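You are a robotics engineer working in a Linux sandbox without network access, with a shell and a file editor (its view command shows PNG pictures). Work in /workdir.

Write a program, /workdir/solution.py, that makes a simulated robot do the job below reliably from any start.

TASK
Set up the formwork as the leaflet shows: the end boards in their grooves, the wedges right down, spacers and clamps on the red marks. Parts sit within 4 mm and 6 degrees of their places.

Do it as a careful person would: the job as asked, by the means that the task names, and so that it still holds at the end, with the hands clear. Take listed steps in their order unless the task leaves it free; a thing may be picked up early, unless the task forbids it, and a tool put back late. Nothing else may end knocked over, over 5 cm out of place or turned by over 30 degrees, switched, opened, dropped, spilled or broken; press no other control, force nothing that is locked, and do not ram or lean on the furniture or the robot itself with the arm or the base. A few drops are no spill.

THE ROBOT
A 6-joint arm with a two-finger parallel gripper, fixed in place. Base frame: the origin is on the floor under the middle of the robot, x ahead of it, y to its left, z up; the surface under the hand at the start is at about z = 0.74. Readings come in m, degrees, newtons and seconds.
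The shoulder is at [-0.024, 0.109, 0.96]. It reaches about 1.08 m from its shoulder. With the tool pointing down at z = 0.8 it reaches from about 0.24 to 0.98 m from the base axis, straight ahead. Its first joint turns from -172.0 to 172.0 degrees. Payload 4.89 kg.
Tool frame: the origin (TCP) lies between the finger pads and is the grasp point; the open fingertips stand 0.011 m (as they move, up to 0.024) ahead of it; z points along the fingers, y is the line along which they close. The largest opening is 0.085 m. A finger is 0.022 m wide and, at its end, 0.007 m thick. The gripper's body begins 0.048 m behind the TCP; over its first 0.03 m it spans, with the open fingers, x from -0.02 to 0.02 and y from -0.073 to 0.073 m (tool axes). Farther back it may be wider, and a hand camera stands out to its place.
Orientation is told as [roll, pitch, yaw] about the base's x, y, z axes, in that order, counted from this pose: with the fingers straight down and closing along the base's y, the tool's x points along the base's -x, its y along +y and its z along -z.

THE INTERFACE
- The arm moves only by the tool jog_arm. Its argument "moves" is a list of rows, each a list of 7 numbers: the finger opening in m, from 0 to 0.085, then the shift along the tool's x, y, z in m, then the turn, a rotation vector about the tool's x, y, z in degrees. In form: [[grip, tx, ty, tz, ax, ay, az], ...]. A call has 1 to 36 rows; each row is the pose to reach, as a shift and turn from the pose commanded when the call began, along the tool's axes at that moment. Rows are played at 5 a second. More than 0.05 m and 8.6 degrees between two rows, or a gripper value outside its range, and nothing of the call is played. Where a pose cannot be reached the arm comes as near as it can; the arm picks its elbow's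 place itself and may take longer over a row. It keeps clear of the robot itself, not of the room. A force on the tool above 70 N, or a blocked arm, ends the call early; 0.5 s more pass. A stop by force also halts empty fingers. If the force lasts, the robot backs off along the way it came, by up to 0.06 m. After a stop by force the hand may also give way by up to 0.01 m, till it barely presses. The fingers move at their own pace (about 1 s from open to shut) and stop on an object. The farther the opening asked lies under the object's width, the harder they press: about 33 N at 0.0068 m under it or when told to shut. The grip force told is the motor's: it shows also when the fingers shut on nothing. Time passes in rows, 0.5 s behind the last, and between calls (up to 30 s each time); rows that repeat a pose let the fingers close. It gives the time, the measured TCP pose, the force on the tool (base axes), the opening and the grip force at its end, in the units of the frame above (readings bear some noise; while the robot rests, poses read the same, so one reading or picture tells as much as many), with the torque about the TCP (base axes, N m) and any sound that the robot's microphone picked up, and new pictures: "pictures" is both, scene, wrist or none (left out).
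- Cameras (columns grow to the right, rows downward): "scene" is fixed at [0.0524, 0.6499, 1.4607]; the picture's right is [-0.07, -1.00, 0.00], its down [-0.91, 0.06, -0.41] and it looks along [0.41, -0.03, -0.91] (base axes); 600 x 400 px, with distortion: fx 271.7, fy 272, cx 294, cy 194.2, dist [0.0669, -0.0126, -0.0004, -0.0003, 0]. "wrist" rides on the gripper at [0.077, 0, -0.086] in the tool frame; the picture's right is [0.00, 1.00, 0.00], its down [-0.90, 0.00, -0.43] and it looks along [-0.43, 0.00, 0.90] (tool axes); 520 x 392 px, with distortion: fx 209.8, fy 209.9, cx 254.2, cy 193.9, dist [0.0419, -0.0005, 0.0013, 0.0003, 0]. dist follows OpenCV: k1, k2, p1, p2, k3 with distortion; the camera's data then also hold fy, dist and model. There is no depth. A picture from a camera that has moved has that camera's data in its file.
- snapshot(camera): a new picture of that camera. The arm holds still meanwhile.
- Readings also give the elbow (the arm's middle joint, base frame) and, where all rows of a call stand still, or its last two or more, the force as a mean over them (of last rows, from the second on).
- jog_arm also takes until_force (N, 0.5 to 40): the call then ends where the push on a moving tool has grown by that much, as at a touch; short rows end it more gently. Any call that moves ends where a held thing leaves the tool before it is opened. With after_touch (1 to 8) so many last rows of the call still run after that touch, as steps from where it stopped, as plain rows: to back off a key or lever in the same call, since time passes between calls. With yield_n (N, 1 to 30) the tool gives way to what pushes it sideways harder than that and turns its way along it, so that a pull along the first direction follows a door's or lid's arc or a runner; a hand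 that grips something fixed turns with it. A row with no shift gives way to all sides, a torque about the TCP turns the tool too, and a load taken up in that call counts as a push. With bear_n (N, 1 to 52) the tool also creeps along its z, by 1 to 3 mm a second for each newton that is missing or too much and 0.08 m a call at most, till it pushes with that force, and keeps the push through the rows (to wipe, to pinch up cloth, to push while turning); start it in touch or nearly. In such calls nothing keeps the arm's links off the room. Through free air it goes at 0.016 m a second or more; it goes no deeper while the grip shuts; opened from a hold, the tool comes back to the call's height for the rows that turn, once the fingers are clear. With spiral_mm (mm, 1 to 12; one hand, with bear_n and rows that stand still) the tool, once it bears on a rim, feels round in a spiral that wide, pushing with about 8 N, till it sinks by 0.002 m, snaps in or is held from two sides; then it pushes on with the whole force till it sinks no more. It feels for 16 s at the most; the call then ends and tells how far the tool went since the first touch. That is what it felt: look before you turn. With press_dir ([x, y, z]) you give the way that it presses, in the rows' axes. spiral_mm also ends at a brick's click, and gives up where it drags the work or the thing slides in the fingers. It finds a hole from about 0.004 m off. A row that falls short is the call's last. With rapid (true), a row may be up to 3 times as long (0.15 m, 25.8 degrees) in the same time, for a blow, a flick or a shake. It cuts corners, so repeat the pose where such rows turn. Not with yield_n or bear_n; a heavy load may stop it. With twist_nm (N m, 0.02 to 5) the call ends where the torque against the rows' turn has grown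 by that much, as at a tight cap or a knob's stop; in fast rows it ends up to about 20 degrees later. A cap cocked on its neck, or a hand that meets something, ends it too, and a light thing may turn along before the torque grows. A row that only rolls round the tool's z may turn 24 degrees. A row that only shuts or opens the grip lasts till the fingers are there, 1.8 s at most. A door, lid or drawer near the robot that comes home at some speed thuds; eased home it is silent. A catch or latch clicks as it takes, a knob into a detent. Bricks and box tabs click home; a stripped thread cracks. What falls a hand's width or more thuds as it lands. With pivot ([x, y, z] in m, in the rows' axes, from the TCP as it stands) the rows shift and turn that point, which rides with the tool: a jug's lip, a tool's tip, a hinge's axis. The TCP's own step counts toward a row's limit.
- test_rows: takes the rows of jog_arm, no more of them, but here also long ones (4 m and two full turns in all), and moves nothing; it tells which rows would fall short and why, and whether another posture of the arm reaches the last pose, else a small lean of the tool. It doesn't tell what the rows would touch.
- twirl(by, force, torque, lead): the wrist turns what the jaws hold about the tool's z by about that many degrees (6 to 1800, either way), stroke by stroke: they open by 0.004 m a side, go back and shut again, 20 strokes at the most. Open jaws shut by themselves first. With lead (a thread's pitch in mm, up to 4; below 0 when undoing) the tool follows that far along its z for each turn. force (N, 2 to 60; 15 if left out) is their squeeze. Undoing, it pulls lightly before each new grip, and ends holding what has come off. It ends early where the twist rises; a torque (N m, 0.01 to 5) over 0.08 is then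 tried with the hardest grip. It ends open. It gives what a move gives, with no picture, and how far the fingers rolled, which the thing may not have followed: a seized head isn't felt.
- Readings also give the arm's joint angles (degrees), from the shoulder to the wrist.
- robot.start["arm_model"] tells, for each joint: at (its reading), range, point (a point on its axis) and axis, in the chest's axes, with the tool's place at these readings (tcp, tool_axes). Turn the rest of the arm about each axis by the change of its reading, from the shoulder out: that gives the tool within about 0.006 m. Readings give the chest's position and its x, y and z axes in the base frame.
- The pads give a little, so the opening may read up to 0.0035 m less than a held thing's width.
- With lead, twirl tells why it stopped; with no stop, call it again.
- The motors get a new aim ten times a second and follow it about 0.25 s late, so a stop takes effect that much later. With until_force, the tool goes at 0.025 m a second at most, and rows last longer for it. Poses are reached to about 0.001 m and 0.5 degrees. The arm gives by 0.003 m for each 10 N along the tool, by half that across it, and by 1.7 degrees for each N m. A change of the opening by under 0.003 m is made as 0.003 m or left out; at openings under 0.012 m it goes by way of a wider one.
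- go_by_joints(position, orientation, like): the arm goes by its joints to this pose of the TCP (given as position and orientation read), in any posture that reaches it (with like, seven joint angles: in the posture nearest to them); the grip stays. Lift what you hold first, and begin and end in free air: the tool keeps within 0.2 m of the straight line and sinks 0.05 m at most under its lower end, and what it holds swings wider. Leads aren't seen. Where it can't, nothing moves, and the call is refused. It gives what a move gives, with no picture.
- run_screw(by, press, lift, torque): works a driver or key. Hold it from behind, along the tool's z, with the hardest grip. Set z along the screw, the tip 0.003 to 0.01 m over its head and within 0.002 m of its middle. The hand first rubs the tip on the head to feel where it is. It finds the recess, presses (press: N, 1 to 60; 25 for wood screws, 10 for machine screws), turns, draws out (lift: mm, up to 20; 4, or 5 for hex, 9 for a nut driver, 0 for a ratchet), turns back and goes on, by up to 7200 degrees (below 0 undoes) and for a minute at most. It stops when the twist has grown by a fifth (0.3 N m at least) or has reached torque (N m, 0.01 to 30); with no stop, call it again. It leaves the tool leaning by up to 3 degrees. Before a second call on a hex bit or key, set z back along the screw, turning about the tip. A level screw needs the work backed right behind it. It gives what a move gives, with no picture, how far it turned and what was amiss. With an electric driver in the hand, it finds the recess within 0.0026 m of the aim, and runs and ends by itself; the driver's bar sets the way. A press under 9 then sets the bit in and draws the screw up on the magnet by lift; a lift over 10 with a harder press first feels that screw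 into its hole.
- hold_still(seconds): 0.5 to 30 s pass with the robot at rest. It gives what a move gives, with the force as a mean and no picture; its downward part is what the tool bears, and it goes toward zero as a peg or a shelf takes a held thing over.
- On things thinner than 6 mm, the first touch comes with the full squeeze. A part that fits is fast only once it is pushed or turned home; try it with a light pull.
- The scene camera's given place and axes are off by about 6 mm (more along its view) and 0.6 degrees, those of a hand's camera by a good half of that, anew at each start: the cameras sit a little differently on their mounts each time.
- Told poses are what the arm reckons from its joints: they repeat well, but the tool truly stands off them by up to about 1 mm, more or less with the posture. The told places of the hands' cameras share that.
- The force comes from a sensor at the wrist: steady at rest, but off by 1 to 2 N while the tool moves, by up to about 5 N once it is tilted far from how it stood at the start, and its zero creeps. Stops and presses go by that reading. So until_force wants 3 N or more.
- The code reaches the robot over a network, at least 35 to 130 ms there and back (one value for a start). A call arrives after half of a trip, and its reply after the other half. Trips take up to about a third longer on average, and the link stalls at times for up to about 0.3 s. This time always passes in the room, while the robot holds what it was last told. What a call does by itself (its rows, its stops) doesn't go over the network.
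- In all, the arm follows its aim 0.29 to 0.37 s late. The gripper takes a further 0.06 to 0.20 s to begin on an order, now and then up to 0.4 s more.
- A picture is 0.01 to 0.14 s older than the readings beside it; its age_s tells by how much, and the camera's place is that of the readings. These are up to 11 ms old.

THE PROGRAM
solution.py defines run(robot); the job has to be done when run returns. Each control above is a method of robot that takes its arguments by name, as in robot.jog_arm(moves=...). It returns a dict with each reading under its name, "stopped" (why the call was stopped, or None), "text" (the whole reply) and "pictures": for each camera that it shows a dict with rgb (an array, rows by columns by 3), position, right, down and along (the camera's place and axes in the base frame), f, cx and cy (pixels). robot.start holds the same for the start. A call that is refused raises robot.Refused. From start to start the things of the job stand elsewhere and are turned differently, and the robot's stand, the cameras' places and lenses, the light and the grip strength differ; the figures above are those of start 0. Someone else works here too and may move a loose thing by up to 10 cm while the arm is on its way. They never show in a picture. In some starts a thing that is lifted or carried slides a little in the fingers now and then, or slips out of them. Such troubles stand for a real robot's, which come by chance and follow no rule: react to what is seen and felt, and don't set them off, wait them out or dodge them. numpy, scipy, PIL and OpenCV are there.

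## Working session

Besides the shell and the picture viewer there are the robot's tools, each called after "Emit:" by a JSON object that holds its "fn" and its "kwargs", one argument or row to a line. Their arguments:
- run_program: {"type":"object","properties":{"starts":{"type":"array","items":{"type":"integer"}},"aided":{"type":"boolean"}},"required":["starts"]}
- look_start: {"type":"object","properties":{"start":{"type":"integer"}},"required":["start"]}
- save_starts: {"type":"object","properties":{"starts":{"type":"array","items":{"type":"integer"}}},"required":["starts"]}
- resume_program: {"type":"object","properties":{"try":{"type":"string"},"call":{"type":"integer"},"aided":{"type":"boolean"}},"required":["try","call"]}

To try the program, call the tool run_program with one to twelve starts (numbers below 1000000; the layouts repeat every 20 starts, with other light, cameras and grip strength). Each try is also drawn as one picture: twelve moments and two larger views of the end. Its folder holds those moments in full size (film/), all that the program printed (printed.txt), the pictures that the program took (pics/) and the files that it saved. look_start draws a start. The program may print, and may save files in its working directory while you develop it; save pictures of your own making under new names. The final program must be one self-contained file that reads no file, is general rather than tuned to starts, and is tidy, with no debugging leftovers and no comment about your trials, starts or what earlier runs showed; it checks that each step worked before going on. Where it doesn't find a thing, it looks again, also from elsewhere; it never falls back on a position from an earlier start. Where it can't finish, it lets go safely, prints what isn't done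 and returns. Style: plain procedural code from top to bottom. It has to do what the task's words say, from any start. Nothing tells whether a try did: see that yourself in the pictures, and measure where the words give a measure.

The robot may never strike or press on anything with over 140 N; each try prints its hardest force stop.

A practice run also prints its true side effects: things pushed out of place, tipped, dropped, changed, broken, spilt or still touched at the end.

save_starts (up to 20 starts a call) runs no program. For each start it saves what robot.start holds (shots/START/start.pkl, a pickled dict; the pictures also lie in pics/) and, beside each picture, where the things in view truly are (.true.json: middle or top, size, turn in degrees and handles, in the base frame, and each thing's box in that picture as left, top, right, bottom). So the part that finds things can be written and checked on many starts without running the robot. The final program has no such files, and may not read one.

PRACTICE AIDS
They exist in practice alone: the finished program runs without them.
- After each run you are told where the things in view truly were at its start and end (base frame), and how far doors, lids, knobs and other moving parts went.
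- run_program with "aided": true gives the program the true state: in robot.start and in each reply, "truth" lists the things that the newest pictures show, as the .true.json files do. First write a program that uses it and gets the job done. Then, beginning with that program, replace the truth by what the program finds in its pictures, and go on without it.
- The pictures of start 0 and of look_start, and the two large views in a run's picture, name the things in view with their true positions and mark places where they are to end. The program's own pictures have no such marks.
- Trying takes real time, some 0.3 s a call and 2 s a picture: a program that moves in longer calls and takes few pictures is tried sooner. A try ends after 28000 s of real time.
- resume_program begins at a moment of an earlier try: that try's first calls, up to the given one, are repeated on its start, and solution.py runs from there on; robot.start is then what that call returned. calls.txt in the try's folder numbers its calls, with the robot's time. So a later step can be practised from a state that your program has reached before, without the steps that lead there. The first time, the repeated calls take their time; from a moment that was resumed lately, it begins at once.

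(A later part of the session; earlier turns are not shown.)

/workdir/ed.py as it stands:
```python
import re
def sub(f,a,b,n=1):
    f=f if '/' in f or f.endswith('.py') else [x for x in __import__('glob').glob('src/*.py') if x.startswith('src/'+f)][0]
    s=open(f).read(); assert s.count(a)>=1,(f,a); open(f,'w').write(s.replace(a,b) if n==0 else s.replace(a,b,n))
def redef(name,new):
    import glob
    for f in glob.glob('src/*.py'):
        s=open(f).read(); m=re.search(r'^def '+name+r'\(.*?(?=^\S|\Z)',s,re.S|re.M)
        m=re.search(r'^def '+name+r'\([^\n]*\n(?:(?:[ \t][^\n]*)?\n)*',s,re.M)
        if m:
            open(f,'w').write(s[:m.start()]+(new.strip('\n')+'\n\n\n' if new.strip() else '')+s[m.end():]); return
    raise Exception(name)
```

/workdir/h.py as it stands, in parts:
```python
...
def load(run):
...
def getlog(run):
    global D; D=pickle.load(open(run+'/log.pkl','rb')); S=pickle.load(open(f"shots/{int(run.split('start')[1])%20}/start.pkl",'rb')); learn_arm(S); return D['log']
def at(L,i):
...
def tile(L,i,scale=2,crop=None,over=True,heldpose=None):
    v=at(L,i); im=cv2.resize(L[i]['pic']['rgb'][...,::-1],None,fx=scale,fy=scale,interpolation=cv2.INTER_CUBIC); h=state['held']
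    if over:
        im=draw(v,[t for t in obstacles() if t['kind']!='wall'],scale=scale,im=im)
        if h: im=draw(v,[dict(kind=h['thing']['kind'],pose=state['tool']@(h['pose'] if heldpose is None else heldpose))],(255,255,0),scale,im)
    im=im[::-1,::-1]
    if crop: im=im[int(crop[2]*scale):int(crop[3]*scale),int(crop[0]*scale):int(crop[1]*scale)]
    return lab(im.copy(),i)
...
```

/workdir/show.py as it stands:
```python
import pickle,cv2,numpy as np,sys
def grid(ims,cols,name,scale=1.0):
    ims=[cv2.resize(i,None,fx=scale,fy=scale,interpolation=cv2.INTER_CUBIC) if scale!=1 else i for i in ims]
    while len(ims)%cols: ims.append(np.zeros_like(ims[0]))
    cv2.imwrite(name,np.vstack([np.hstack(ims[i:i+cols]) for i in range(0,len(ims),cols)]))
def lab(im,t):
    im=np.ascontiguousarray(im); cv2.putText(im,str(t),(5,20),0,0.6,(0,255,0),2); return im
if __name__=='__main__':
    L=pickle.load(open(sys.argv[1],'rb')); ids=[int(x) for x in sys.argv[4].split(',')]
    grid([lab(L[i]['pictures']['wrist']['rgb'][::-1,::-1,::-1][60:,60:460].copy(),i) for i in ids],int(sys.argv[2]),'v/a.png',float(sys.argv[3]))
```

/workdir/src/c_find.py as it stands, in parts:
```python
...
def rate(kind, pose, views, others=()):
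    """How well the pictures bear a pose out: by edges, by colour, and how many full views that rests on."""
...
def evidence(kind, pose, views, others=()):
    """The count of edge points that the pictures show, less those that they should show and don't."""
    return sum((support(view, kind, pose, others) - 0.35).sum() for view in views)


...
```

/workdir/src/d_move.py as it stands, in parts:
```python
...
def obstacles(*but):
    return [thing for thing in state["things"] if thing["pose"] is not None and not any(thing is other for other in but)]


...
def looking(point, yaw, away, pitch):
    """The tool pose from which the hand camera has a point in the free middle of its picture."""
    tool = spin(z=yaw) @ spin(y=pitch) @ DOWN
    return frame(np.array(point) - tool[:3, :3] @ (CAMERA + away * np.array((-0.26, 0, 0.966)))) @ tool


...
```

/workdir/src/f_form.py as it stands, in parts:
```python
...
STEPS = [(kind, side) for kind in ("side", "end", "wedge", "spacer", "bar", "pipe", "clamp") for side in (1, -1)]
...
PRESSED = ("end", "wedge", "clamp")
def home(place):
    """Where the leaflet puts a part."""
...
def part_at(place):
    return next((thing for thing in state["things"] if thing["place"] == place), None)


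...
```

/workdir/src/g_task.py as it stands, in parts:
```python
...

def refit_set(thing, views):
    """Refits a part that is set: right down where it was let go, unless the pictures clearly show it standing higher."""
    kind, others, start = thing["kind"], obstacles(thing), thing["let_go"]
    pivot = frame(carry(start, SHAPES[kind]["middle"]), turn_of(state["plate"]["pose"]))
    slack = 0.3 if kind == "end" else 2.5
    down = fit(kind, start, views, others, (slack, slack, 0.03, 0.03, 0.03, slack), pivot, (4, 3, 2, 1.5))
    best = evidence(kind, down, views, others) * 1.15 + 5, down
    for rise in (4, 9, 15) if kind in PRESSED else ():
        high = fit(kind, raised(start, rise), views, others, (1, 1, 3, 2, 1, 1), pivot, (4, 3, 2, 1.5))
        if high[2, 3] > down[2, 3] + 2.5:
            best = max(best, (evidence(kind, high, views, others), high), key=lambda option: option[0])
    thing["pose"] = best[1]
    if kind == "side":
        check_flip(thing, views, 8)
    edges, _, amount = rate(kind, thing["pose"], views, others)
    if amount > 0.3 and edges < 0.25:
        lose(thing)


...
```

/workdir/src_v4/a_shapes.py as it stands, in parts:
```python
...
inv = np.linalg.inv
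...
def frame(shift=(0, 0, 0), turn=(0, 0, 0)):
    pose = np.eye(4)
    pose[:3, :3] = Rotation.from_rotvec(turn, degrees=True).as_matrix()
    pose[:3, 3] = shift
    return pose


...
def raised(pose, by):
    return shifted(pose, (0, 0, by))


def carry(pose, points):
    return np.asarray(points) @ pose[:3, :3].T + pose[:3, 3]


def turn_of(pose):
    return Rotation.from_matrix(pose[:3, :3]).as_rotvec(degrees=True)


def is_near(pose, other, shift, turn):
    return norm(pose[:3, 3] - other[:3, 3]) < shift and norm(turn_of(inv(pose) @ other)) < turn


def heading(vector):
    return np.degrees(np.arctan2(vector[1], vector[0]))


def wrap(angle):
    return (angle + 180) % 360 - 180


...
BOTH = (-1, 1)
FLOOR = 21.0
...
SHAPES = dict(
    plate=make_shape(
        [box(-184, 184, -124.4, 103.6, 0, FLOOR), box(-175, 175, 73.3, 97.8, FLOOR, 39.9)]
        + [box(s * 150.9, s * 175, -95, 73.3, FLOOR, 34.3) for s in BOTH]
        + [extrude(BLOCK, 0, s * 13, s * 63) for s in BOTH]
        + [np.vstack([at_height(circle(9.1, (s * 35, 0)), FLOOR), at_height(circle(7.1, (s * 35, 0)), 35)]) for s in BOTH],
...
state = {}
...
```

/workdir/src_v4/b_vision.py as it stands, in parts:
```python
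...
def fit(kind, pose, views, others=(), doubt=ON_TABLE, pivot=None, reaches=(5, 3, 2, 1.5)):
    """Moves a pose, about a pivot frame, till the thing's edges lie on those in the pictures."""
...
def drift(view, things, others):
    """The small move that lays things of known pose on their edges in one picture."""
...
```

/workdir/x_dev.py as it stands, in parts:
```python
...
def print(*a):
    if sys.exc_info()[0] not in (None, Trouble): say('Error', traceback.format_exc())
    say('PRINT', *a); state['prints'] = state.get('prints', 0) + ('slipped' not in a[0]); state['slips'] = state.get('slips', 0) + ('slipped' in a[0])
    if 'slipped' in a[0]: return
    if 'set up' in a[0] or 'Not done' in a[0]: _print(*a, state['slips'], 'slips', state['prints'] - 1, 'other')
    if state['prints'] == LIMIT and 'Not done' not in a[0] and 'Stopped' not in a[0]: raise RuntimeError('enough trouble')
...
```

```bash
cd /workdir && sed -n 95,215p src/a_shapes.py
```

```text
def distance(points, solids):
    """How far each point lies outside the nearest of some convex solids (below 0: inside)."""
    return np.min([(points @ planes[:, :3].T + planes[:, 3]).max(-1) for planes in solids], axis=0)


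def spread(start, end, step):
    count = max(1, int(norm(end - start) / step))
    return start + (end - start) * ((np.arange(count) + 0.5) / count)[:, None]


def make_shape(pieces, marks=(), step=4.0):
    """Samples the edges and the skin of a body made of convex pieces and painted outlines."""
    solids = [planes_of(piece) for piece in pieces]
    edges, skin = [], []
    for piece in pieces:
        hull = ConvexHull(piece)
        for face, corners in enumerate(hull.simplices):
            normal = hull.equations[face, :3]
            a, b, c = piece[corners]
            for middle in spread(a, (b + c) / 2, 2 * step):
                share = norm(middle - a) / norm((b + c) / 2 - a)
                skin += [[*point, *normal] for point in spread(a + (b - a) * share, a + (c - a) * share, 2 * step)]
            for skipped, other in enumerate(hull.neighbors[face]):
                beyond = hull.equations[other, :3]
                if other < face or normal @ beyond > 0.999:
                    continue
                start, end = piece[np.delete(corners, skipped)]
                along = (end - start) / norm(end - start)
                points = spread(start, end, step)
                around = circle(0.4, corners=20) @ [[0.99, 0.14], [-0.14, 0.99]] @ [normal, np.cross(along, normal)]
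                buried = (distance(points[:, None] + around, solids) < 0).mean(1)
                if normal @ beyond > 0.9:
                    edges += [[*point, *along, *normal, *beyond] for point in points[buried < 0.55]]
                else:
                    edges += [[*point, *along, *[0] * 6] for point in points[(abs(buried - 0.5) > 0.08) & (buried < 0.9)]]
    for outline in marks:
        for start, end in zip(outline, np.roll(outline, -1, 0)):
            edges += [[*point, *(end - start) / norm(end - start), *[0] * 6] for point in spread(start, end, step)]
    edges, skin = np.array(edges), np.array(skin)
    skin = skin[distance(skin[:, :3] + 0.3 * skin[:, 3:], solids) > 0]
    corners = np.vstack(pieces)
    middle = (corners.min(0) + corners.max(0)) / 2
    return dict(step=step, solids=solids, pieces=pieces, corners=corners, middle=middle, half=corners.max(0) - middle,
                radius=norm(corners - middle, axis=1).max(), core=skin[::3, :3] - 4 * skin[::3, 3:],
                probes=np.vstack([corners, edges[::3, :3], skin[::6, :3]]),
                edge=edges[:, :3], along=edges[:, 3:6], flanks=edges[:, 6:].reshape(-1, 2, 3),
                skin=skin[:, :3], facing=skin[:, 3:])


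BOTH = (-1, 1)
FLOOR = 21.0
RIM = FLOOR + 70
MARKS = [at_height([(s * 72, -52), (s * 98, -52), (s * 98, 52), (s * 72, 52)], FLOOR + 0.3) for s in BOTH]
BLOCK = [(-83.6, FLOOR), (-88.0, 59), (-90.4, 61.2), (-108, 61.2), (-122.2, FLOOR)]
SHEET = np.array([(-210, -96, 2), (210, -96, 2), (210, 57, 265), (-210, 57, 265.0)])
UNDER_SHEET = planes_of(np.vstack([SHEET, SHEET * (1, 1, 0) - (0, 0, 20)]))
SHAPES = dict(
    plate=make_shape(
        [box(-184, 184, -124.4, 103.6, 0, FLOOR), box(-175, 175, 73.3, 97.8, FLOOR, 39.9)]
        + [box(s * 150.9, s * 175, -95, 73.3, FLOOR, 34.3) for s in BOTH]
        + [extrude(BLOCK, 0, s * 13, s * 63) for s in BOTH]
        + [np.vstack([at_height(circle(9.1, (s * 35, 0)), FLOOR), at_height(circle(7.1, (s * 35, 0)), 35)]) for s in BOTH],
        MARKS, 5),
    wall=make_shape([box(-700, 700, 450, 470, 0, 700)], step=100),
    leaflet=make_shape([np.vstack([SHEET, SHEET + (0, 4, -2)]), box(-210, 210, -92, 96, 0, 2)], step=10),
    stand=make_shape([box(-60, 60, -25, 25, 0, 6)] + [box(-60, 60, s * 7.4, s * 25, 6, 36) for s in BOTH]),
    rack=make_shape([box(-71, 71, -37, 37, 0, 4)] + [box(s * 59, s * 71, a, b, 4, 20) for s in BOTH
                                                     for a, b in ((-37, -26.7), (-13.3, 13.3), (26.7, 37))]),
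    side=make_shape(
        [box(-149.8, 149.8, -10.4, 4.4, 0, 69.8), box(-116.8, 116.8, 4.4, 10.4, 0, 69.8)]
        + [box(s * 133.2, s * 149.8, 4.4, 10.4, 0, 69.8) for s in BOTH],
        [np.array([(s * x, -10.4, 0), (s * x, 10.4, 0), (s * x, 10.4, 69.8), (s * x, -10.4, 69.8)])
         for s in BOTH for x in (72.6, 97.4)]),
    end=make_shape([box(-57.4, 57.4, -7.4, 7.4, 0, 69.5)], step=3),
    wedge=make_shape([extrude([(-5, 0), (5, 0), (10, 85), (-10, 85)], 0, -17.5, 17.5)], step=2.5),
    spacer=make_shape(
        [box(-51, 51, -11, 11, 0, 17), extrude([(-19.6, 17), (19.6, 17), (19.6, 24), (17.5, 27), (-17.5, 27), (-19.6, 24)], 1, -11, 11)]
        + [extrude([(s * 30.4, 17), (s * 51, 17), (s * 51, 27), (s * 32.5, 27), (s * 30.4, 24)], 1, -11, 11) for s in BOTH], step=2.5),
    bar=make_shape([extrude(circle(5.2, corners=16), 0, -107.5, 107.5)], step=3),
    pipe=make_shape([extrude(circle(12.5), 2, 0, 70)], [at_height(circle(9.5), z) for z in (0, 70)], 2.5),
    clamp=make_shape(
        [box(-80.9, 80.9, -9.9, 9.9, 30, 41.9)]
        + [extrude([(s * 80.9, 30), (s * 80.9, 0), (s * 76.2, 0), (s * 73.7, 6.5), (s * 73.7, 30)], 1, -9.9, 9.9) for s in BOTH],
        [at_height([(-79.7, -8.7), (79.7, -8.7), (79.7, 8.7), (-79.7, 8.7)], 42)], 3))

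# A pin may stand inside either end of a pipe.
SHAPES["pipe"].update({key: points[(norm(points[:, :2], axis=1) > 11) | (abs(points[:, 2] - 35) < 18)]
                       for key, points in SHAPES["pipe"].items() if key in ("core", "probes")})

# What the program knows as it goes: the robot, its last reply, the aim of the arm and of the
# fingers, the hand camera's correction, the pictures, the things and the one in the hand.
state = {}


# ---------------------------------------------------------------- the hand and the arm

CAMERA = np.array([77.0, 0, -86])


def fingertip(opening):
    """How far the fingertips stand ahead of the tool's origin."""
    return np.sqrt(57.5 ** 2 - (opening / 2 - 5.7) ** 2) - 33


def finger_links(opening):
    """One finger's links as (start, end, radius, half width), in the tool's y and z."""
    tip = np.array([opening / 2, fingertip(opening)])
    crank = np.radians(33) - np.arcsin((opening / 2 - 5.7) / 57.5)
    driver = np.array([30.6 + 31.7 * np.cos(crank), -83.5 + 31.7 * np.sin(crank)])
    joint, knuckle = tip + (7.5, -44.5), tip + (25.5, -51)
    inner = joint + (np.array([13.2, -77.5]) - joint) * 0.25
    return [(tip + (3.5, -3.5), tip + (3.5, -34), 3.5, 11), (tip + (8.5, -13), tip + (9.5, -40), 4.5, 7.5),
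            (joint, knuckle, 6, 7.5), (knuckle, driver, 6, 13.5), (joint, inner, 6, 15),
            (inner, np.array([13.2, -77.5]), 6, 19.5)]


def hand_pieces(opening):
    """Convex pieces that cover what the hand camera sees of the gripper, in the tool's frame."""
    pieces = [box(-30, 30, -30, 30, -110, -58)]
    for start, end, radius, half in finger_links(opening):
        profile = np.vstack([circle(radius * 1.1, start, 8), circle(radius * 1.1, end, 8)])
```

```bash
cd /workdir && cat > q2.py <<'E'
from h import *
L=getlog('runs/028_start200')
ims=[tile(L,i,3,crop=(0,520,100,260)) for i in (20,21)]+[tile(L,i,3,crop=(0,520,100,260),over=False) for i in (20,)]
cv2.imwrite('v/a.png',np.vstack(ims))
E
python q2.py; for r in runs/0{17,18,19,20,21,23,25,27,28}_*; do [ -f $r/trace.txt ] && awk -v r=$r '/ lined /{g=$0} / lower /{ if (g ~ /goal \(.side/) {s=(g ~ /side., 1/)?"+":"-"; printf "%s%s ", s, $5}}' $r/trace.txt; done; echo
```

```text
+-0.3 -0.5 +0.4 -0.4 +0.6 -0.1 +0.3 --0.1 +0.3 -7.7 -0.7 +0.5 -0.5 +0.2 --0.1 +0.1 -0.2 +0.3 -0.8 +0.3 -0.3 -0.4 +0.5 -0.2 +-0.1 -0.0 +0.1 --0.3 +0.5 --0.3 +0.2 -0.5 -0.4 +0.2 -11.6 -12.1 -15.0 -9.9 -2.4 +0.3 -0.3 +0.3 --0.1 +0.8 -0.4 +-0.3 -0.2 +0.1 --0.0 +0.3 -0.4 +-0.1 -0.2 +0.1 -0.4 +0.6 --0.2 +0.7 -0.5 +0.2 --0.3 +0.5 -0.3 +0.7 -0.3 +0.1 -0.1 +0.5 -0.1 +0.2 --0.1 +0.5 -0.2 +0.1 -0.2 -0.4 +0.2 -0.5 +0.2 -0.5 +-0.4 -0.8 +-0.1 -0.3 +-0.7 -1.4 +0.1 --0.2 +0.1 -9.0 -9.6 -9.4 -8.9 -10.1 -0.0 +0.4 -0.6 +3.3 -0.4 +0.5 -0.5 +0.0 -0.5 +-0.3 -0.1 +0.3 -0.8 +0.2 -0.7 +0.6 -0.6 +7.1 +3.4 -0.7 -0.6 +0.3 +0.5 --0.2 +0.4 -0.9 +-1.2 -0.5 -0.7 +-0.2 -0.7 +0.5 -0.3 +0.8 -6.6 --0.1 
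```

View /workdir/v/a.png

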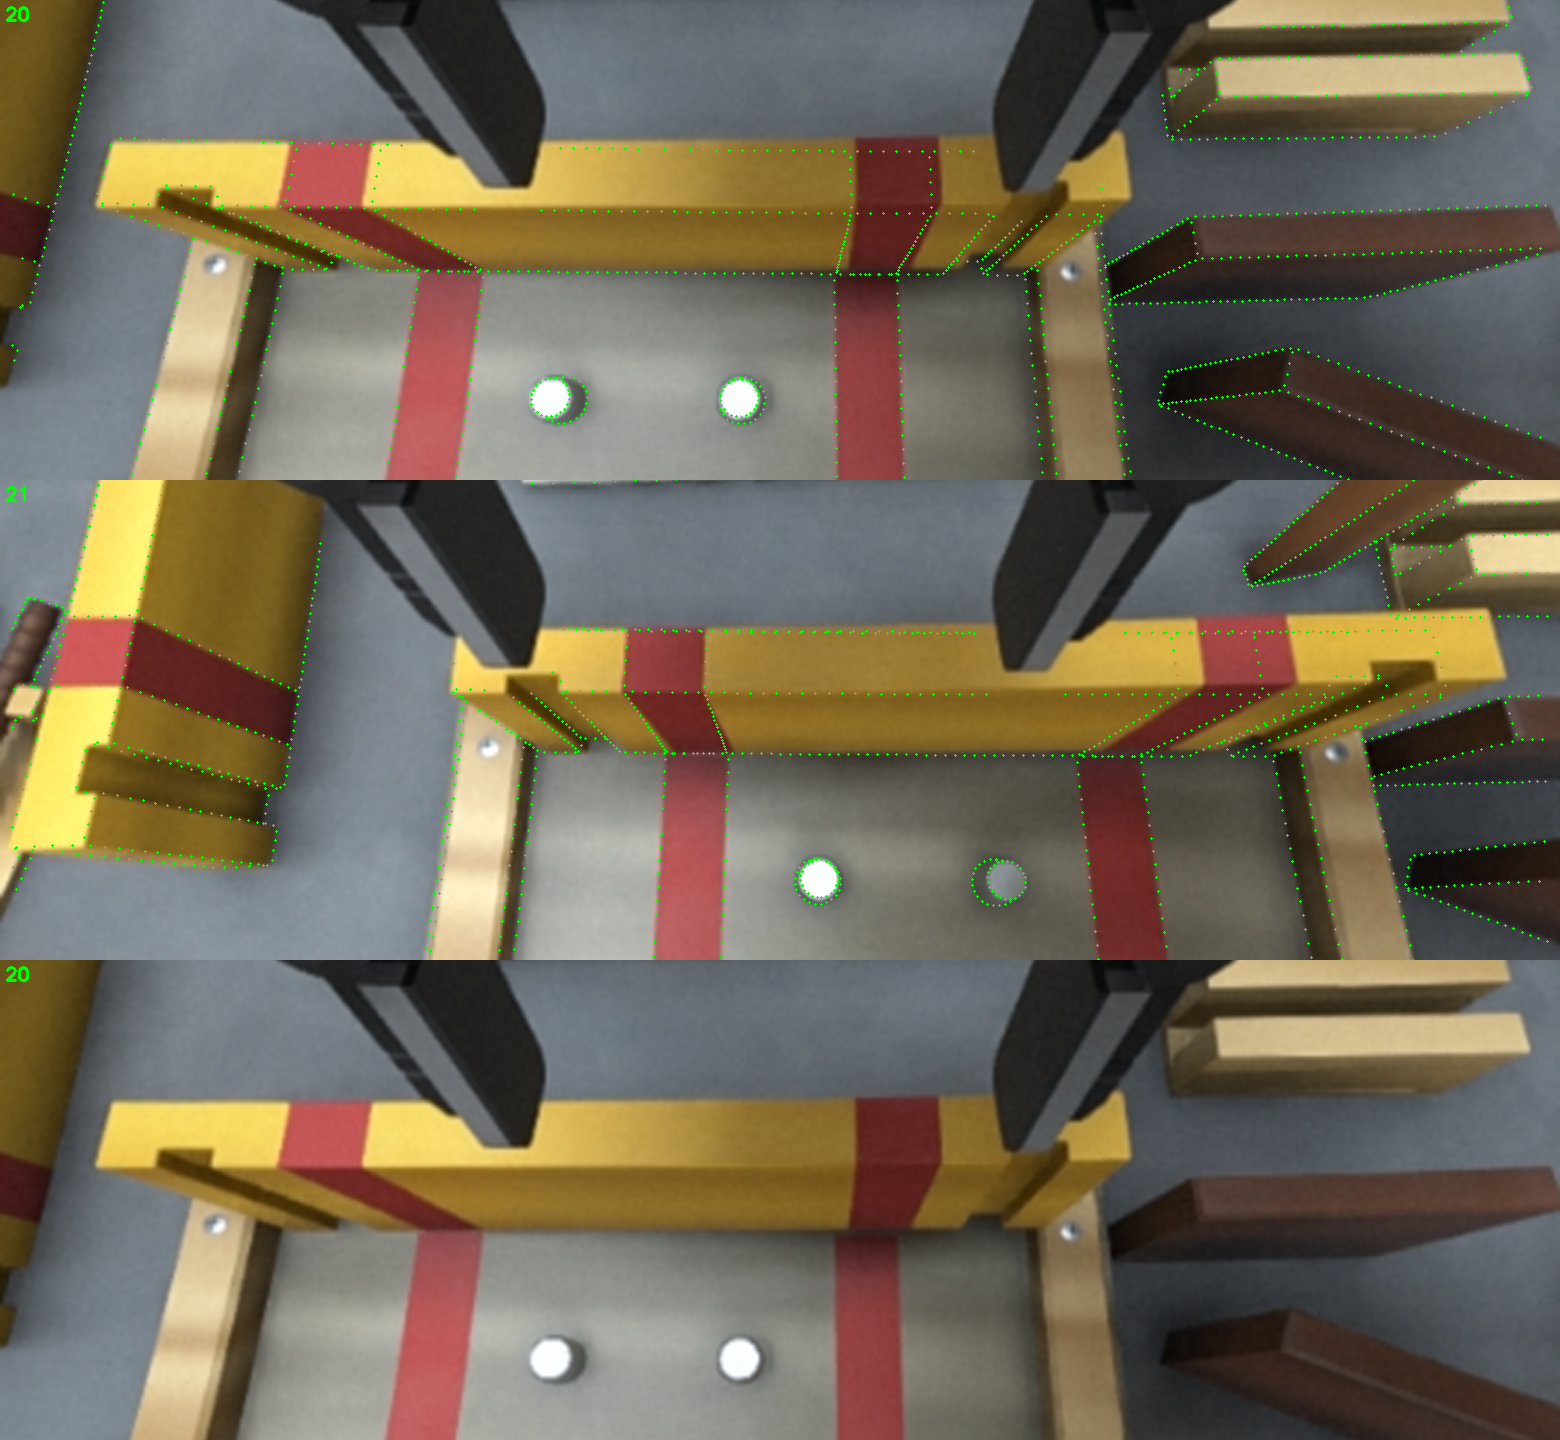

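```bash
cd /workdir && for r in runs/0{1,2}?_*; do [ -f $r/trace.txt ] && awk -v r=$r '/ lined /{g=$0} / lower /{ if (g ~ /goal \(.side/ && ($5>1.3 || $5<-1.1)) print r, $0}' $r/trace.txt; done | cut -c1-150; for k in end wedge spacer bar pipe clamp; do echo "-- $k"; for r in runs/0{17,18,19,20,21,23,25,27,28}_*; do [ -f $r/trace.txt ] && awk -v k=$k '/ lined /{g=$0} / lower /{ if (g ~ "goal \\(." k) {n++; if ($5>1.5|| $5<-1.5) printf "%s ", $5}}' $r/trace.txt; done; echo; done
```

```text
runs/011_start10 [286 c103 p37]   lower 23.4 [-0.5  0.3 23.4][0.2 0.2 0.1] [ 0.5 -1.   0.4]
runs/012_start21 [132 c46 p19]   lower 9.7 [-0.1  0.3  9.7][-0.2 -0.3  0.1] [ 0.1  0.6 -2.3]
runs/015_start48 [288 c92 p37]   lower 22.4 [-0.1  0.6 22.4][ 0.4  0.1 -0.3] [-0.3  0.4  0.3]
runs/015_start54 [173 c65 p24]   lower 15.6 [ 0.4 -0.3 15.6][ 0.2  0.2 -0.2] [ 0.2 -0.3 -1.9]
runs/015_start54 [182 c72 p25]   lower 14.1 [-0.8  0.7 14.1][-0.   0.1 -0.2] [-0.4 -0.1 -1.8]
runs/015_start54 [192 c79 p26]   lower 13.3 [-0.2  0.1 13.3][-0.   0.2 -0.2] [ 0.1 -0.6 -2.2]
runs/015_start54 [199 c84 p27]   lower 11.4 [-0.2  0.2 11.4][ 0.2 -0.3 -0.1] [-0.1 -0.2 -1.9]
runs/015_start54 [206 c89 p28]   lower 12.1 [ 0.8  0.  12.1][-0.1 -0.4  0.2] [-0.2 -0.4 -1.9]
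runs/015_start54 [1353 c494 p163]   lower 12.2 [-0.3  0.  12.2][ 0.3 -0.1  0.2] [-0.5 -0.2 -1.8]
runs/017_start64 [248 c88 p36]   lower 7.7 [-0.   0.3  7.7][ 0.1 -0.   0.1] [-0.1  1.  -1.7]
runs/018_start76 [706 c203 p78]   lower 11.6 [-0.   0.3 11.6][0.1 0.3 0.1] [ 3.8 -0.3 -2.3]
runs/018_start76 [716 c210 p79]   lower 12.1 [ 0.1  0.  12.1][-0.1  0.   0.1] [ 3.1 -0.8 -1.7]
runs/018_start76 [723 c215 p80]   lower 15.0 [ 0.3 -0.4 14.9][-0.1 -0.3 -0.1] [ 3.6  0.9 -3. ]
runs/018_start76 [732 c221 p81]   lower 9.9 [ 0.1  0.5 10. ][ 0.2  0.5 -0.1] [ 2.9  1.  -0.6]
runs/018_start76 [744 c229 p82]   lower 2.4 [-0.5  0.   2.5][-0.1  0.3  0.1] [ 3.6  1.5 -0.5]
runs/025_start94 [294 c91 p37]   lower 1.4 [-0.5  0.1  1.4][-0.  -0.1  0.2] [ 0.1 -0.3 -2.8]
runs/025_start96 [275 c89 p34]   lower 9.0 [-0.3  0.1  9. ][ 0.1 -0.1 -0.1] [-0.1 -0.3 -2. ]
runs/025_start96 [287 c97 p35]   lower 9.6 [ 0.1 -0.1  9.6][ 0.   0.  -0.2] [ 0.1  0.  -2. ]
runs/025_start96 [296 c103 p36]   lower 9.4 [ 0.1 -0.4  9.4][-0.2 -0.2  0.3] [ 0.4  0.9 -1.5]
runs/025_start96 [306 c110 p37]   lower 8.9 [ 0.  -0.3  8.9][-0.  -0.2 -0.2] [-0.2 -0.1 -1.7]
runs/025_start96 [315 c116 p38]   lower 10.1 [ 0.1 -0.1 10.1][-0.  -0.1 -0.1] [ 0.2  0.  -1.9]
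runs/027_start41 [146 c48 p19]   lower 3.3 [0.6 0.6 3.3][ 0.  -0.2 -0. ] [ 0.9  0.4 -2.3]
runs/028_start200 [139 c46 p19]   lower 7.1 [0.3 0.9 7.3][-0.1  0.6 -0.3] [-0.2 -0.4 -2.2]
runs/028_start200 [148 c52 p20]   lower 3.4 [0.  0.3 3.4][0.1 0.  0.1] [-0.2  0.   0.6]
runs/028_start203 [217 c66 p29]   lower -1.2 [-0.   0.6 -1.2][ 0.1 -0.   0.1] [-0.5 -0.2 -1.5]
runs/028_start219 [305 c101 p37]   lower 6.6 [-0.1  0.3  6.6][ 0.1 -0.2  0.2] [ 0.   0.9 -2.1]
-- end
66.1 67.7 67.0 67.4 68.3 5.1 3.6 66.1 68.1 66.4 65.7 65.8 65.8 66.9 22.5 16.3 63.5 65.9 66.1 67.9 68.5 
-- wedge
1.8 1.6 2.9 
-- spacer
-1.6 68.8 69.4 69.3 2.1 
-- bar
-1.6 -3.2 -2.0 -1.9 6.9 -2.0 7.4 -1.6 
-- pipe
15.9 15.3 15.6 15.7 1.7 21.7 16.2 16.0 16.4 16.2 16.1 
-- clamp
2.6 2.2 1.7 1.8 2.1 2.2 2.1 2.1 2.0 2.2 2.0 2.4 1.8 2.2 2.0 2.0 1.9 1.8 2.3 2.3 2.1 2.4 2.4 1.9 1.9 1.9 2.3 1.9 2.3 2.3 2.3 1.8 2.7 1.8 2.0 2.2 2.0 2.2 2.3 1.9 2.7 2.1 2.5 2.2 2.7 3.0 1.8 2.2 2.1 1.7 2.3 2.1 2.1 2.4 2.2 1.6 2.6 1.6 2.9 2.7 2.0 2.1 2.3 2.5 2.0 2.3 6.8 2.5 2.2 2.5 2.0 2.1 1.9 2.2 2.1 2.4 2.4 2.6 2.6 2.2 2.4 2.3 2.5 2.1 2.4 2.1 19.8 2.0 2.1 2.4 2.8 16.3 2.2 3.0 2.2 2.8 1.6 20.1 1.7 2.1 
```

```bash
cd /workdir && cat > q3.py <<'E'
from h import *
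import h as H
for run,a,b in (('027_start41',16,23),('025_start96',30,42),('018_start76',75,85),('015_start54',22,30),('017_start64',33,39),('028_start219',34,40)):
    L=getlog('runs/'+run); P=H.D['plate']['pose']; print(run)
    for i in range(a,b):
        e=L[i]; out=[]
        for t in e['truth'] or []:
            if t['name'] in('side board',):
                c=carry(inv(P),np.array(t['centre'])*1000)
                if abs(c[0])<200 and abs(c[1])<120: out.append(f"{c} yaw {wrap(t['yaw']-heading(P[:3,0])):.1f} tilt {t['tilt']}")
        h=e['held']; s=''
        if h:
            T=inv(P)@e['tool']@h['pose']; s=f"   HELD {carry(T,SHAPES[h['thing']['kind']]['middle'])} {Rotation.from_matrix(T[:3,:3]).as_euler('xyz',degrees=True)}"
        print('  ',i,e['calls'],' | '.join(out),s)
E
python q3.py; grep -h "c[0-9]* p3[0-9]\]" runs/025_start96/trace.txt | cut -c1-150
```

```text
027_start41
   16 35  
   17 42 [  1.64  58.62 116.69] yaw 0.0 tilt 0    HELD [  0.34  58.   117.63] [ -0.11  -0.01 179.9 ]
   18 44 [ 0.69 59.63 86.68] yaw 0.0 tilt 0    HELD [ 0.   59.38 87.77] [  0.14  -0.07 179.69]
   19 52 [ 0.74 62.64 55.69] yaw 0.0 tilt 0 
   20 54 [ 0.74 62.64 55.69] yaw 0.0 tilt 0 
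   21 56 [ 0.74 62.64 55.69] yaw 0.0 tilt 0 
   22 63 [  1.65 -64.38 117.65] yaw -180.0 tilt 0 | [ 0.74 62.64 55.69] yaw 0.0 tilt 0    HELD [  0.3  -64.77 118.16] [ 0.01 -0.19  0.1 ]
025_start96
   30 73 [ 0.18 61.94 55.67] yaw -0.1 tilt 0 
   31 75 [ 0.18 61.94 55.67] yaw -0.1 tilt 0 
   32 82 [ 0.18 61.94 55.67] yaw -0.1 tilt 0 | [ -0.15 -65.07 115.64] yaw 179.9 tilt 1    HELD [ -0.49 -64.12 118.14] [-0.28 -0.11  0.05]
   33 84 [ 0.18 61.94 55.67] yaw -0.1 tilt 0 | [  0.85 -66.07  86.64] yaw 179.9 tilt 0    HELD [  0.06 -64.24  88.59] [0.18 0.2  0.12]
   34 92 [ 0.18 61.94 55.67] yaw -0.1 tilt 0 | [  0.85 -66.07  85.64] yaw 179.9 tilt 2    HELD [ -0.01 -64.78  87.72] [-0.44  0.17  0.07]
   35 100 [ 0.18 61.94 55.67] yaw -0.1 tilt 0 | [  1.85 -66.07  85.64] yaw 179.9 tilt 3    HELD [  0.56 -65.31  87.27] [ 0.03  0.03 -0.06]
   36 106 [ 0.18 61.94 55.67] yaw -0.1 tilt 0 | [  1.85 -65.07  85.64] yaw 179.9 tilt 2    HELD [  0.2  -64.15  87.72] [-0.01  0.15 -0.06]
   37 113 [ 0.18 61.94 55.67] yaw -0.1 tilt 0 | [  1.85 -65.07  85.64] yaw 179.9 tilt 2    HELD [  0.33 -64.61  88.38] [0.27 0.26 0.42]
   38 125 [ 0.18 61.94 55.67] yaw -0.1 tilt 0 
   39 127 [ 0.18 61.94 55.67] yaw -0.1 tilt 0 
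   40 129 [ 0.18 61.94 55.67] yaw -0.1 tilt 0 
   41 131 [ 0.18 61.94 55.67] yaw -0.1 tilt 0 
018_start76
   75 190 [ 1.64 61.42 56.04] yaw 0.1 tilt 0 
   76 198 [ -1.24 -63.57 117.07] yaw 0.1 tilt 178 | [ 1.64 61.42 56.04] yaw 0.1 tilt 0    HELD [ -0.39 -63.65 118.45] [0.05 0.08 0.19]
   77 200 [ -0.23 -64.57  86.07] yaw 0.1 tilt 179 | [ 1.64 61.42 56.04] yaw 0.1 tilt 0    HELD [  0.19 -64.23  87.63] [ 0.08 -0.06  0.07]
   78 206 [ -0.22 -65.57  86.07] yaw 0.1 tilt 179 | [ 1.64 61.42 56.04] yaw 0.1 tilt 0    HELD [  0.02 -64.89  87.7 ] [-0.33 -0.25  0.14]
   79 213 [ -0.22 -65.57  86.07] yaw 0.1 tilt 179 | [ 1.64 61.42 56.04] yaw 0.1 tilt 0    HELD [  0.39 -64.56  88.12] [ 0.36  0.01 -0.41]
   80 218 [ -1.22 -65.57  86.07] yaw 0.1 tilt 179 | [ 1.64 61.42 56.04] yaw 0.1 tilt 0    HELD [ -0.52 -64.76  87.91] [-0.14  0.07 -0.14]
   81 224 [ -1.23 -64.57  86.07] yaw 0.1 tilt 178 | [ 1.64 61.42 56.04] yaw 0.1 tilt 0    HELD [ -0.12 -64.35  87.73] [ 0.19 -0.02 -0.06]
   82 233 [  0.79 -64.58  56.07] yaw 0.1 tilt 180 | [ 1.64 61.42 56.04] yaw 0.1 tilt 0 
   83 235 [  0.79 -64.58  56.07] yaw 0.1 tilt 180 | [ 1.64 61.42 56.04] yaw 0.1 tilt 0 
   84 237 [  0.79 -64.58  56.07] yaw 0.1 tilt 180 | [ 1.64 61.42 56.04] yaw 0.1 tilt 0 
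015_start54
   22 61 [ 1.22 62.26 56.47] yaw -0.3 tilt 0 | [  1.31 -64.3  113.51] yaw 179.7 tilt 0    HELD [ -0.1  -64.47 118.27] [-0.02 -0.11 -0.27]
   23 63 [ 1.22 62.26 56.47] yaw -0.3 tilt 0 | [  1.32 -64.31  83.51] yaw 179.7 tilt 1    HELD [  0.39 -64.33  87.96] [ 0.15  0.07 -0.16]
   24 68 [ 1.22 62.26 56.47] yaw -0.3 tilt 0 | [  2.02 -65.02  83.51] yaw 179.7 tilt 2    HELD [ -0.07 -64.66  87.68] [-0.14 -0.09  0.37]
   25 75 [ 1.22 62.26 56.47] yaw -0.3 tilt 0 | [  2.02 -65.02  83.51] yaw 179.7 tilt 2    HELD [ -0.52 -64.89  87.65] [-0.04  0.1   0.32]
   26 82 [ 1.22 62.26 56.47] yaw -0.3 tilt 0 | [  2.73 -64.31  83.51] yaw 179.7 tilt 2    HELD [  0.13 -64.3   87.74] [ 0.16 -0.21 -0.1 ]
   27 87 [ 1.22 62.26 56.47] yaw -0.3 tilt 0 | [  2.73 -65.73  84.51] yaw 179.7 tilt 2    HELD [ -0.12 -65.42  88.05] [-0.13  0.17  0.46]
   28 98 [ 1.22 62.26 56.47] yaw -0.3 tilt 0 
   29 100 [ 1.22 62.26 56.47] yaw -0.3 tilt 0 
017_start64
   33 77  
   34 84     HELD [  0.97 -64.39 117.96] [ 0.06 -0.39 -0.  ]
   35 86     HELD [ -0.01 -64.    87.7 ] [ 0.09 -0.17  0.05]
   36 91     HELD [  0.52 -64.65  87.33] [ 0.1  -0.04  0.14]
   37 93     HELD [ -0.27 -64.69  87.95] [0.05 0.31 0.17]
   38 101  
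028_start219
   34 89 [-0.52 61.48 55.27] yaw -0.1 tilt 0 
   35 96 [-0.52 61.48 55.27] yaw -0.1 tilt 0 | [  0.19 -63.53 118.26] yaw 179.9 tilt 1    HELD [  0.14 -63.38 118.63] [ 0.31 -0.06 -0.1 ]
   36 98 [-0.52 61.48 55.27] yaw -0.1 tilt 0 | [  0.22 -64.53  87.26] yaw 179.9 tilt 1    HELD [  0.37 -64.09  88.24] [ 0.2  -0.18  0.  ]
   37 104 [-0.52 61.48 55.27] yaw -0.1 tilt 0 | [  1.22 -65.53  87.26] yaw 179.9 tilt 1    HELD [  0.68 -64.6   88.4 ] [-0.11  0.17  0.19]
   38 113 [-0.52 61.48 55.27] yaw -0.1 tilt 0 | [  1.25 -65.53  55.26] yaw 179.9 tilt 0 
   39 115 [-0.52 61.48 55.27] yaw -0.1 tilt 0 | [  1.25 -65.53  55.26] yaw 179.9 tilt 0 
[243 c73 p31]   inspect side ('side', 1) [-0.3 -0.2  0. ][-0. -0. -0.]
[243 c73 p31] === fill ('side', -1)
[243 c73 p31] take side [-314.9   45.9   34.7] up[-0.0, -0.0, 1.0] cost 0.6 grasp [ 0.  -0.  72.3] slant 0 20.8 36.8
[258 c80 p32]   taken 20.7 20.6 [ 0.2 -0.1 -2.6]
[266 c84 p34]   lined [-0.2  0.  -0. ] goal ('side', -1) slant 0
[271 c87 p34]   steer 3 [ 0.  -0.1  0.1][ 0.1 -0.1 -0. ]
[275 c89 p34]   lower 9.0 [-0.3  0.1  9. ][ 0.1 -0.1 -0.1] [-0.1 -0.3 -2. ]
[278 c92 p35]   lined [-0.2  0.1  0. ] goal ('side', -1) slant 1
[283 c95 p35]   steer 3 [-0.4 -0.2 -0.4][ 0.   0.2 -0.1]
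[287 c97 p35]   lower 9.6 [ 0.1 -0.1  9.6][ 0.   0.  -0.2] [ 0.1  0.  -2. ]
[290 c100 p36]   lined [-0.2  0.2 -0. ] goal ('side', -1) slant 0
[292 c101 p36]   steer 1 [-0.1  0.2  0.5][-0.2 -0.   0.3]
[296 c103 p36]   lower 9.4 [ 0.1 -0.4  9.4][-0.2 -0.2  0.3] [ 0.4  0.9 -1.5]
[298 c106 p37]   lined [-0.1  0.1 -0. ] goal ('side', -1) slant 1
[304 c109 p37]   steer 3 [ 0.3 -0.1 -0. ][-0.  -0.1 -0.2]
[306 c110 p37]   lower 8.9 [ 0.  -0.3  8.9][-0.  -0.2 -0.2] [-0.2 -0.1 -1.7]
[309 c113 p38]   lined [-0.3  0.1 -0.1] goal ('side', -1) slant 1
[312 c114 p38]   steer 1 [-0.2 -0.5 -0.2][-0.   0.2 -0.1]
[315 c116 p38]   lower 10.1 [ 0.1 -0.1 10.1][-0.  -0.1 -0.1] [ 0.2  0.  -1.9]
[316 c117 p38] PRINT side board: the part does not go in
[318 c118 p38] put_away
[336 c123 p38] hunt [-378.7 -242.3] ['side']
```

```bash
cd /workdir && for r in runs/0{17,18,19,20,21,23,25,27,28}_*; do [ -f $r/trace.txt ] && awk -v r=$r '/ lined /{g=$0} / take /{t=$0} n>0{print "     ", $0; n--} / lower /{ if (g ~ /goal \(.bar/ && ($5>3 || $5<-3)) {print r; print t; print $0; n=4}}' $r/trace.txt; done | cut -c1-170
```

```text
runs/023_start81
[989 c371 p132] take bar [-10.  -32.7  47.4] up[0.04, 0.14, 0.99] cost 14.3 grasp [15.   0.  21.5] slant 20 10.4 17.4
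[1020 c383 p134]   lower -3.2 [-0.5  0.5 -3.1][-0.3  0.2  0.3] [ 0.8 -0.4 -0.8]
      [1030 c389 p136]   inspect bar ('bar', -1) [-1.7  0.7  0. ][-0.  -0.   0.1]
      [1030 c389 p136] === fill ('pipe', 1)
      [1030 c389 p136] take pipe [ 419.5 -198.1   35. ] up[0.0, -0.0, 1.0] cost 0.0 grasp [-0.   0.  70.1] slant 0 25 41
      [1048 c396 p137]   taken 24.8 25.4 [-0.4 -0.2 -1.3]
runs/027_start40
[534 c217 p69] take bar [-371.2    9.3   16.5] up[-0.0, -0.0, 1.0] cost 7.9 grasp [-0.   0.  21.5] slant 0 10.4 26.4
[567 c231 p72]   lower 6.9 [ 0.1 -2.2  6.5][-0.1 -0.  -0.2] [ 0.6 -1.4  0.8]
      [567 c231 p72] PRINT bar: the part slipped out of the fingers
      [572 c234 p72] hunt [ 0.2 18.9] ['bar']
      [602 c245 p77]   likeliest 5 0.67 bar [ 0.3 25.2 43.1] up[0.0, 0.0, 1.0]
      [643 c255 p82]   likeliest 5 0.68 bar [ 0.7 25.2 43.1] up[0.0, -0.0, 1.0]
runs/027_start97
[501 c212 p61] take bar [-434.7  129.1   16.5] up[0.0, 0.0, 1.0] cost 9.0 grasp [-0.   0.  21.5] slant 12 10.4 26.4
[535 c227 p64]   lower 7.4 [-0.6 -1.8  7.2][-0.1 -0.1 -0.1] [ 0.1 -0.8  1.7]
      [535 c227 p64] PRINT bar: the part slipped out of the fingers
      [540 c230 p64] hunt [ -0.3 -18.9] ['bar']
      [565 c240 p69]   likeliest 5 0.66 bar [  0.2 -25.1  43.1] up[0.0, -0.0, 1.0]
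      [606 c250 p74]   likeliest 5 0.69 bar [  0.5 -25.   43.1] up[0.0, -0.0, 1.0]
```

```bash
cd /workdir && cp -r src src_v5 && cat > e1.py <<'E'
from ed import *
sub('g','''def refit_set(thing, views):''','''def stopped_short(kind, pose):
    """The poses in which a part may have stopped on its way in: part way down, or a side board with one end on a rail."""
    if kind == "side":
        return [pose @ frame((s * 150, 0, 0), (0, s * 2.6, 0)) @ frame((-s * 150, 0, 0)) for s in BOTH]
    return [raised(pose, rise) for rise in (4, 9, 15) if kind in PRESSED]


def refit_set(thing, views):''')
sub('g','''    for rise in (4, 9, 15) if kind in PRESSED else ():
        high = fit(kind, raised(start, rise), views, others, (1, 1, 3, 2, 1, 1), pivot, (4, 3, 2, 1.5))''','''    for short in stopped_short(kind, start):
        high = fit(kind, short, views, others, (1, 1, 3, 2, 1, 1), pivot, (4, 3, 2, 1.5))''')
E
python e1.py && cat > q4.py <<'E'
from h import *
import h as H
worst=[]
for run in sys.argv[1:]:
    L=getlog(run); P=H.D['plate']['pose']
    T=[looking(carry(P,(x,-5,FLOOR)),heading(P[:3,1]),255,12) for x in (50,-50)]
    rs=[]
    for i in range(5,len(L)-1):
        if all(is_near(L[i+k]['tool'],T[k],6,3) for k in (0,1)) and not L[i]['held']:
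            V=[at(L,i),at(L,i+1)]
            for v in V: v["told"] = inv(drift(v, [state["plate"]], obstacles(state["plate"]))) @ v["told"]
            for t in obstacles():
                if t['place'] and t['kind']=='side':
                    o=obstacles(t); s=t['let_go']; pivot=frame(carry(s,SHAPES['side']['middle']),turn_of(P))
                    d=fit('side',s,V,o,(2.5,2.5,.03,.03,.03,2.5),pivot,(4,3,2,1.5)); ed=evidence('side',d,V,o)
                    hs=[fit('side',x,V,o,(1,1,3,2,1,1),pivot,(4,3,2,1.5)) for x in stopped_short('side',s)]
                    eh=max([evidence('side',x,V,o) for x in hs if x[2,3]>d[2,3]+2.5]+[0])
                    rs.append(eh/ed)
                    if eh>0.9*ed: print('   ',run,i,t['place'],'down %.0f high %.0f'%(ed,eh),[round(x[2,3]-d[2,3],1) for x in hs])
    print(run,len(rs),'max ratio %.2f'%max(rs+[0]),flush=True)
E
export OMP_NUM_THREADS=1 OPENBLAS_NUM_THREADS=1
(python q4.py runs/028_* runs/025_* > /tmp/a.out 2>&1 &) ; timeout 560 python q4.py runs/027_* runs/017_* > /tmp/b.out 2>&1; sleep 10; cat /tmp/a.out /tmp/b.out
```

```text
    runs/028_start200 20 ('side', 1) down 196 high 422 [np.float64(7.8), np.float64(7.8)]
    runs/028_start200 26 ('side', 1) down 201 high 430 [np.float64(7.8), np.float64(7.8)]
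    runs/028_start200 31 ('side', 1) down 200 high 427 [np.float64(7.8), np.float64(7.8)]
    runs/028_start200 80 ('side', 1) down -113 high 0 [np.float64(-4.8), np.float64(-4.7)]
runs/028_start200 42 max ratio 2.15
runs/028_start201 37 max ratio 0.77
runs/028_start202 35 max ratio 0.79
runs/028_start203 29 max ratio 0.55
runs/028_start204 36 max ratio 0.00
runs/028_start205 33 max ratio 0.83
runs/028_start206 35 max ratio 0.74
runs/028_start219 38 max ratio 0.51
runs/025_start87 31 max ratio 0.65
runs/025_start88 27 max ratio 0.00
runs/025_start89 33 max ratio 0.69
runs/025_start90 29 max ratio 0.57
runs/025_start91 42 max ratio 0.73
runs/025_start92 29 max ratio 0.76
runs/025_start93 31 max ratio 0.70
runs/025_start94 35 max ratio 0.66
runs/025_start95 31 max ratio 0.00
runs/025_start96 34 max ratio 0.56
runs/027_start40 29 max ratio 0.65
runs/027_start41 47 max ratio 0.72
runs/027_start42 33 max ratio 0.74
runs/027_start44 35 max ratio 0.81
runs/027_start45 37 max ratio 0.82
runs/027_start97 27 max ratio 0.55
runs/027_start98 29 max ratio 0.52
runs/027_start99 35 max ratio 0.69
runs/017_start60 27 max ratio 0.00
runs/017_start61 27 max ratio 0.00
runs/017_start62 29 max ratio 0.67
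runs/017_start63 27 max ratio 0.86
runs/017_start64 27 max ratio 0.71
runs/017_start65 27 max ratio 0.56
runs/017_start66 31 max ratio 0.65
runs/017_start67 27 max ratio 0.60
runs/017_start68 27 max ratio 0.00
runs/017_start69 27 max ratio 0.62
runs/017_start70 26 max ratio 0.00
runs/017_start71 41 max ratio 0.64
```

```bash
cd /workdir && cat > q5.py <<'E'
from h import *
import h as H
R=[]
for run in sys.argv[2:]:
    L=getlog(run); P=H.D['plate']['pose']
    T=[looking(carry(P,(x,-5,FLOOR)),heading(P[:3,1]),255,12) for x in (50,-50)]
    for i in range(5,len(L)-1):
        if all(is_near(L[i+k]['tool'],T[k],6,3) for k in (0,1)) and not L[i]['held']:
            V=[at(L,i),at(L,i+1)]
            for v in V: v["told"] = inv(drift(v, [state["plate"]], obstacles(state["plate"]))) @ v["told"]
            placed=[t for t in obstacles() if t['place']]
            for t in placed:
                k=t['kind']; o=obstacles(t); s=t['let_go']; pivot=frame(carry(s,SHAPES[k]['middle']),turn_of(P)); sl=0.3 if k=='end' else 2.5
                d=fit(k,s,V,o,(sl,sl,.03,.03,.03,sl),pivot,(4,3,2,1.5))
                R.append((run,i,t['place'],True,*rate(k,d,V,o)))
            nxt=[p for p in STEPS if not part_at(p)][:2]
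            for p in nxt:
                k=p[0]; o=obstacles(); s=home(p); pivot=frame(carry(s,SHAPES[k]['middle']),turn_of(P)); sl=0.3 if k=='end' else 2.5
                d=fit(k,s,V,o,(sl,sl,.03,.03,.03,sl),pivot,(4,3,2,1.5))
                R.append((run,i,p,False,*rate(k,d,V,o)))
pickle.dump(R,open(sys.argv[1],'wb'))
E
export OMP_NUM_THREADS=1 OPENBLAS_NUM_THREADS=1
(python q5.py /tmp/a.pkl runs/028_* runs/025_* > /tmp/a.out 2>&1 &) ; timeout 560 python q5.py /tmp/b.pkl runs/027_* runs/017_* > /tmp/b.out 2>&1; sleep 15; cat /tmp/a.out /tmp/b.out
cat > q6.py <<'E'
import pickle, numpy as np
np.set_printoptions(precision=2,suppress=True,linewidth=160)
R=pickle.load(open('/tmp/a.pkl','rb'))+pickle.load(open('/tmp/b.pkl','rb'))
for k in ("side", "end", "wedge", "spacer", "bar", "pipe", "clamp"):
    for there in (True,False):
        A=np.array([r[4:] for r in R if r[2][0]==k and r[3]==there])
        q=(0,1,5,50) if there else (50,95,99,100)
        print(k,there,len(A),'edges',np.percentile(A[:,0],q),'colour',np.percentile(A[:,1],q),'amount',np.percentile(A[:,2],(0,50)))
    print('   low:',[(r[0][5:],r[1],r[2][1],*np.round(r[4:],2).tolist()) for r in sorted([r for r in R if r[2][0]==k and r[3]],key=lambda r:r[4])[:3]])
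E
python q6.py
```

```text
side True 1222 edges [0.21 0.77 0.8  0.86] colour [0.35 0.73 0.76 0.83] amount [1.07 1.51]
side False 52 edges [-0.    0.22  0.85  0.85] colour [0.17 0.53 0.8  0.8 ] amount [1.45 2.  ]
   low: [('028_start200', 80, 1, 0.21, 0.35, 1.99), ('028_start200', 20, 1, 0.58, 0.77, 2.0), ('028_start200', 31, 1, 0.59, 0.77, 1.99)]
end True 1042 edges [0.65 0.71 0.75 0.83] colour [0.5  0.53 0.57 0.71] amount [1.15 1.49]
end False 180 edges [-0.02  0.02  0.11  0.85] colour [0.18 0.3  0.33 0.94] amount [1.42 1.52]
   low: [('027_start99', 98, -1, 0.65, 0.87, 1.51), ('027_start99', 191, -1, 0.66, 0.85, 1.5), ('027_start99', 147, -1, 0.66, 0.85, 1.51)]
wedge True 858 edges [0.28 0.65 0.67 0.73] colour [0.61 0.65 0.77 0.93] amount [1.04 1.12]
wedge False 184 edges [0.12 0.16 0.18 0.23] colour [0.35 0.5  0.6  0.64] amount [1.03 1.07]
   low: [('027_start41', 75, 1, 0.28, 0.95, 1.1), ('027_start98', 77, -1, 0.63, 1.0, 1.16), ('017_start68', 79, -1, 0.64, 0.89, 1.27)]
spacer True 672 edges [0.56 0.61 0.63 0.72] colour [0.46 0.49 0.54 0.71] amount [1.42 2.11]
spacer False 186 edges [0.27 0.33 0.34 0.34] colour [0.01 0.09 0.09 0.32] amount [2.2  2.42]
   low: [('017_start61', 84, 1, 0.56, 0.6, 1.5), ('028_start203', 108, 1, 0.58, 0.64, 1.54), ('017_start61', 79, 1, 0.59, 0.6, 1.53)]
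bar True 457 edges [0.64 0.66 0.68 0.73] colour [0.78 0.81 0.85 0.92] amount [1.63 2.18]
bar False 215 edges [0.02 0.15 0.71 0.76] colour [0.11 0.19 0.91 0.95] amount [1.2  2.29]
   low: [('028_start205', 132, 1, 0.64, 0.94, 1.67), ('028_start200', 227, 1, 0.65, 0.91, 1.69), ('025_start96', 158, 1, 0.65, 0.9, 1.76)]
pipe True 281 edges [0.87 0.88 0.89 0.92] colour [0.58 0.6  0.65 0.76] amount [1.38 1.39]
pipe False 176 edges [0.19 0.25 0.28 0.95] colour [0.   0.   0.45 0.84] amount [0.79 1.39]
   low: [('017_start67', 94, 1, 0.87, 0.8, 1.39), ('017_start64', 88, 1, 0.87, 0.71, 1.39), ('017_start67', 84, 1, 0.88, 0.78, 1.39)]
clamp True 110 edges [0.77 0.78 0.8  0.84] colour [0.77 0.77 0.77 0.78] amount [2.16 2.21]
clamp False 171 edges [-0.08 -0.02  0.86  0.92] colour [0.28 0.34 0.96 0.99] amount [1.65 2.21]
   low: [('025_start89', 118, 1, 0.77, 0.78, 2.2), ('017_start68', 79, 1, 0.78, 0.78, 2.21), ('025_start89', 123, 1, 0.78, 0.78, 2.2)]
```

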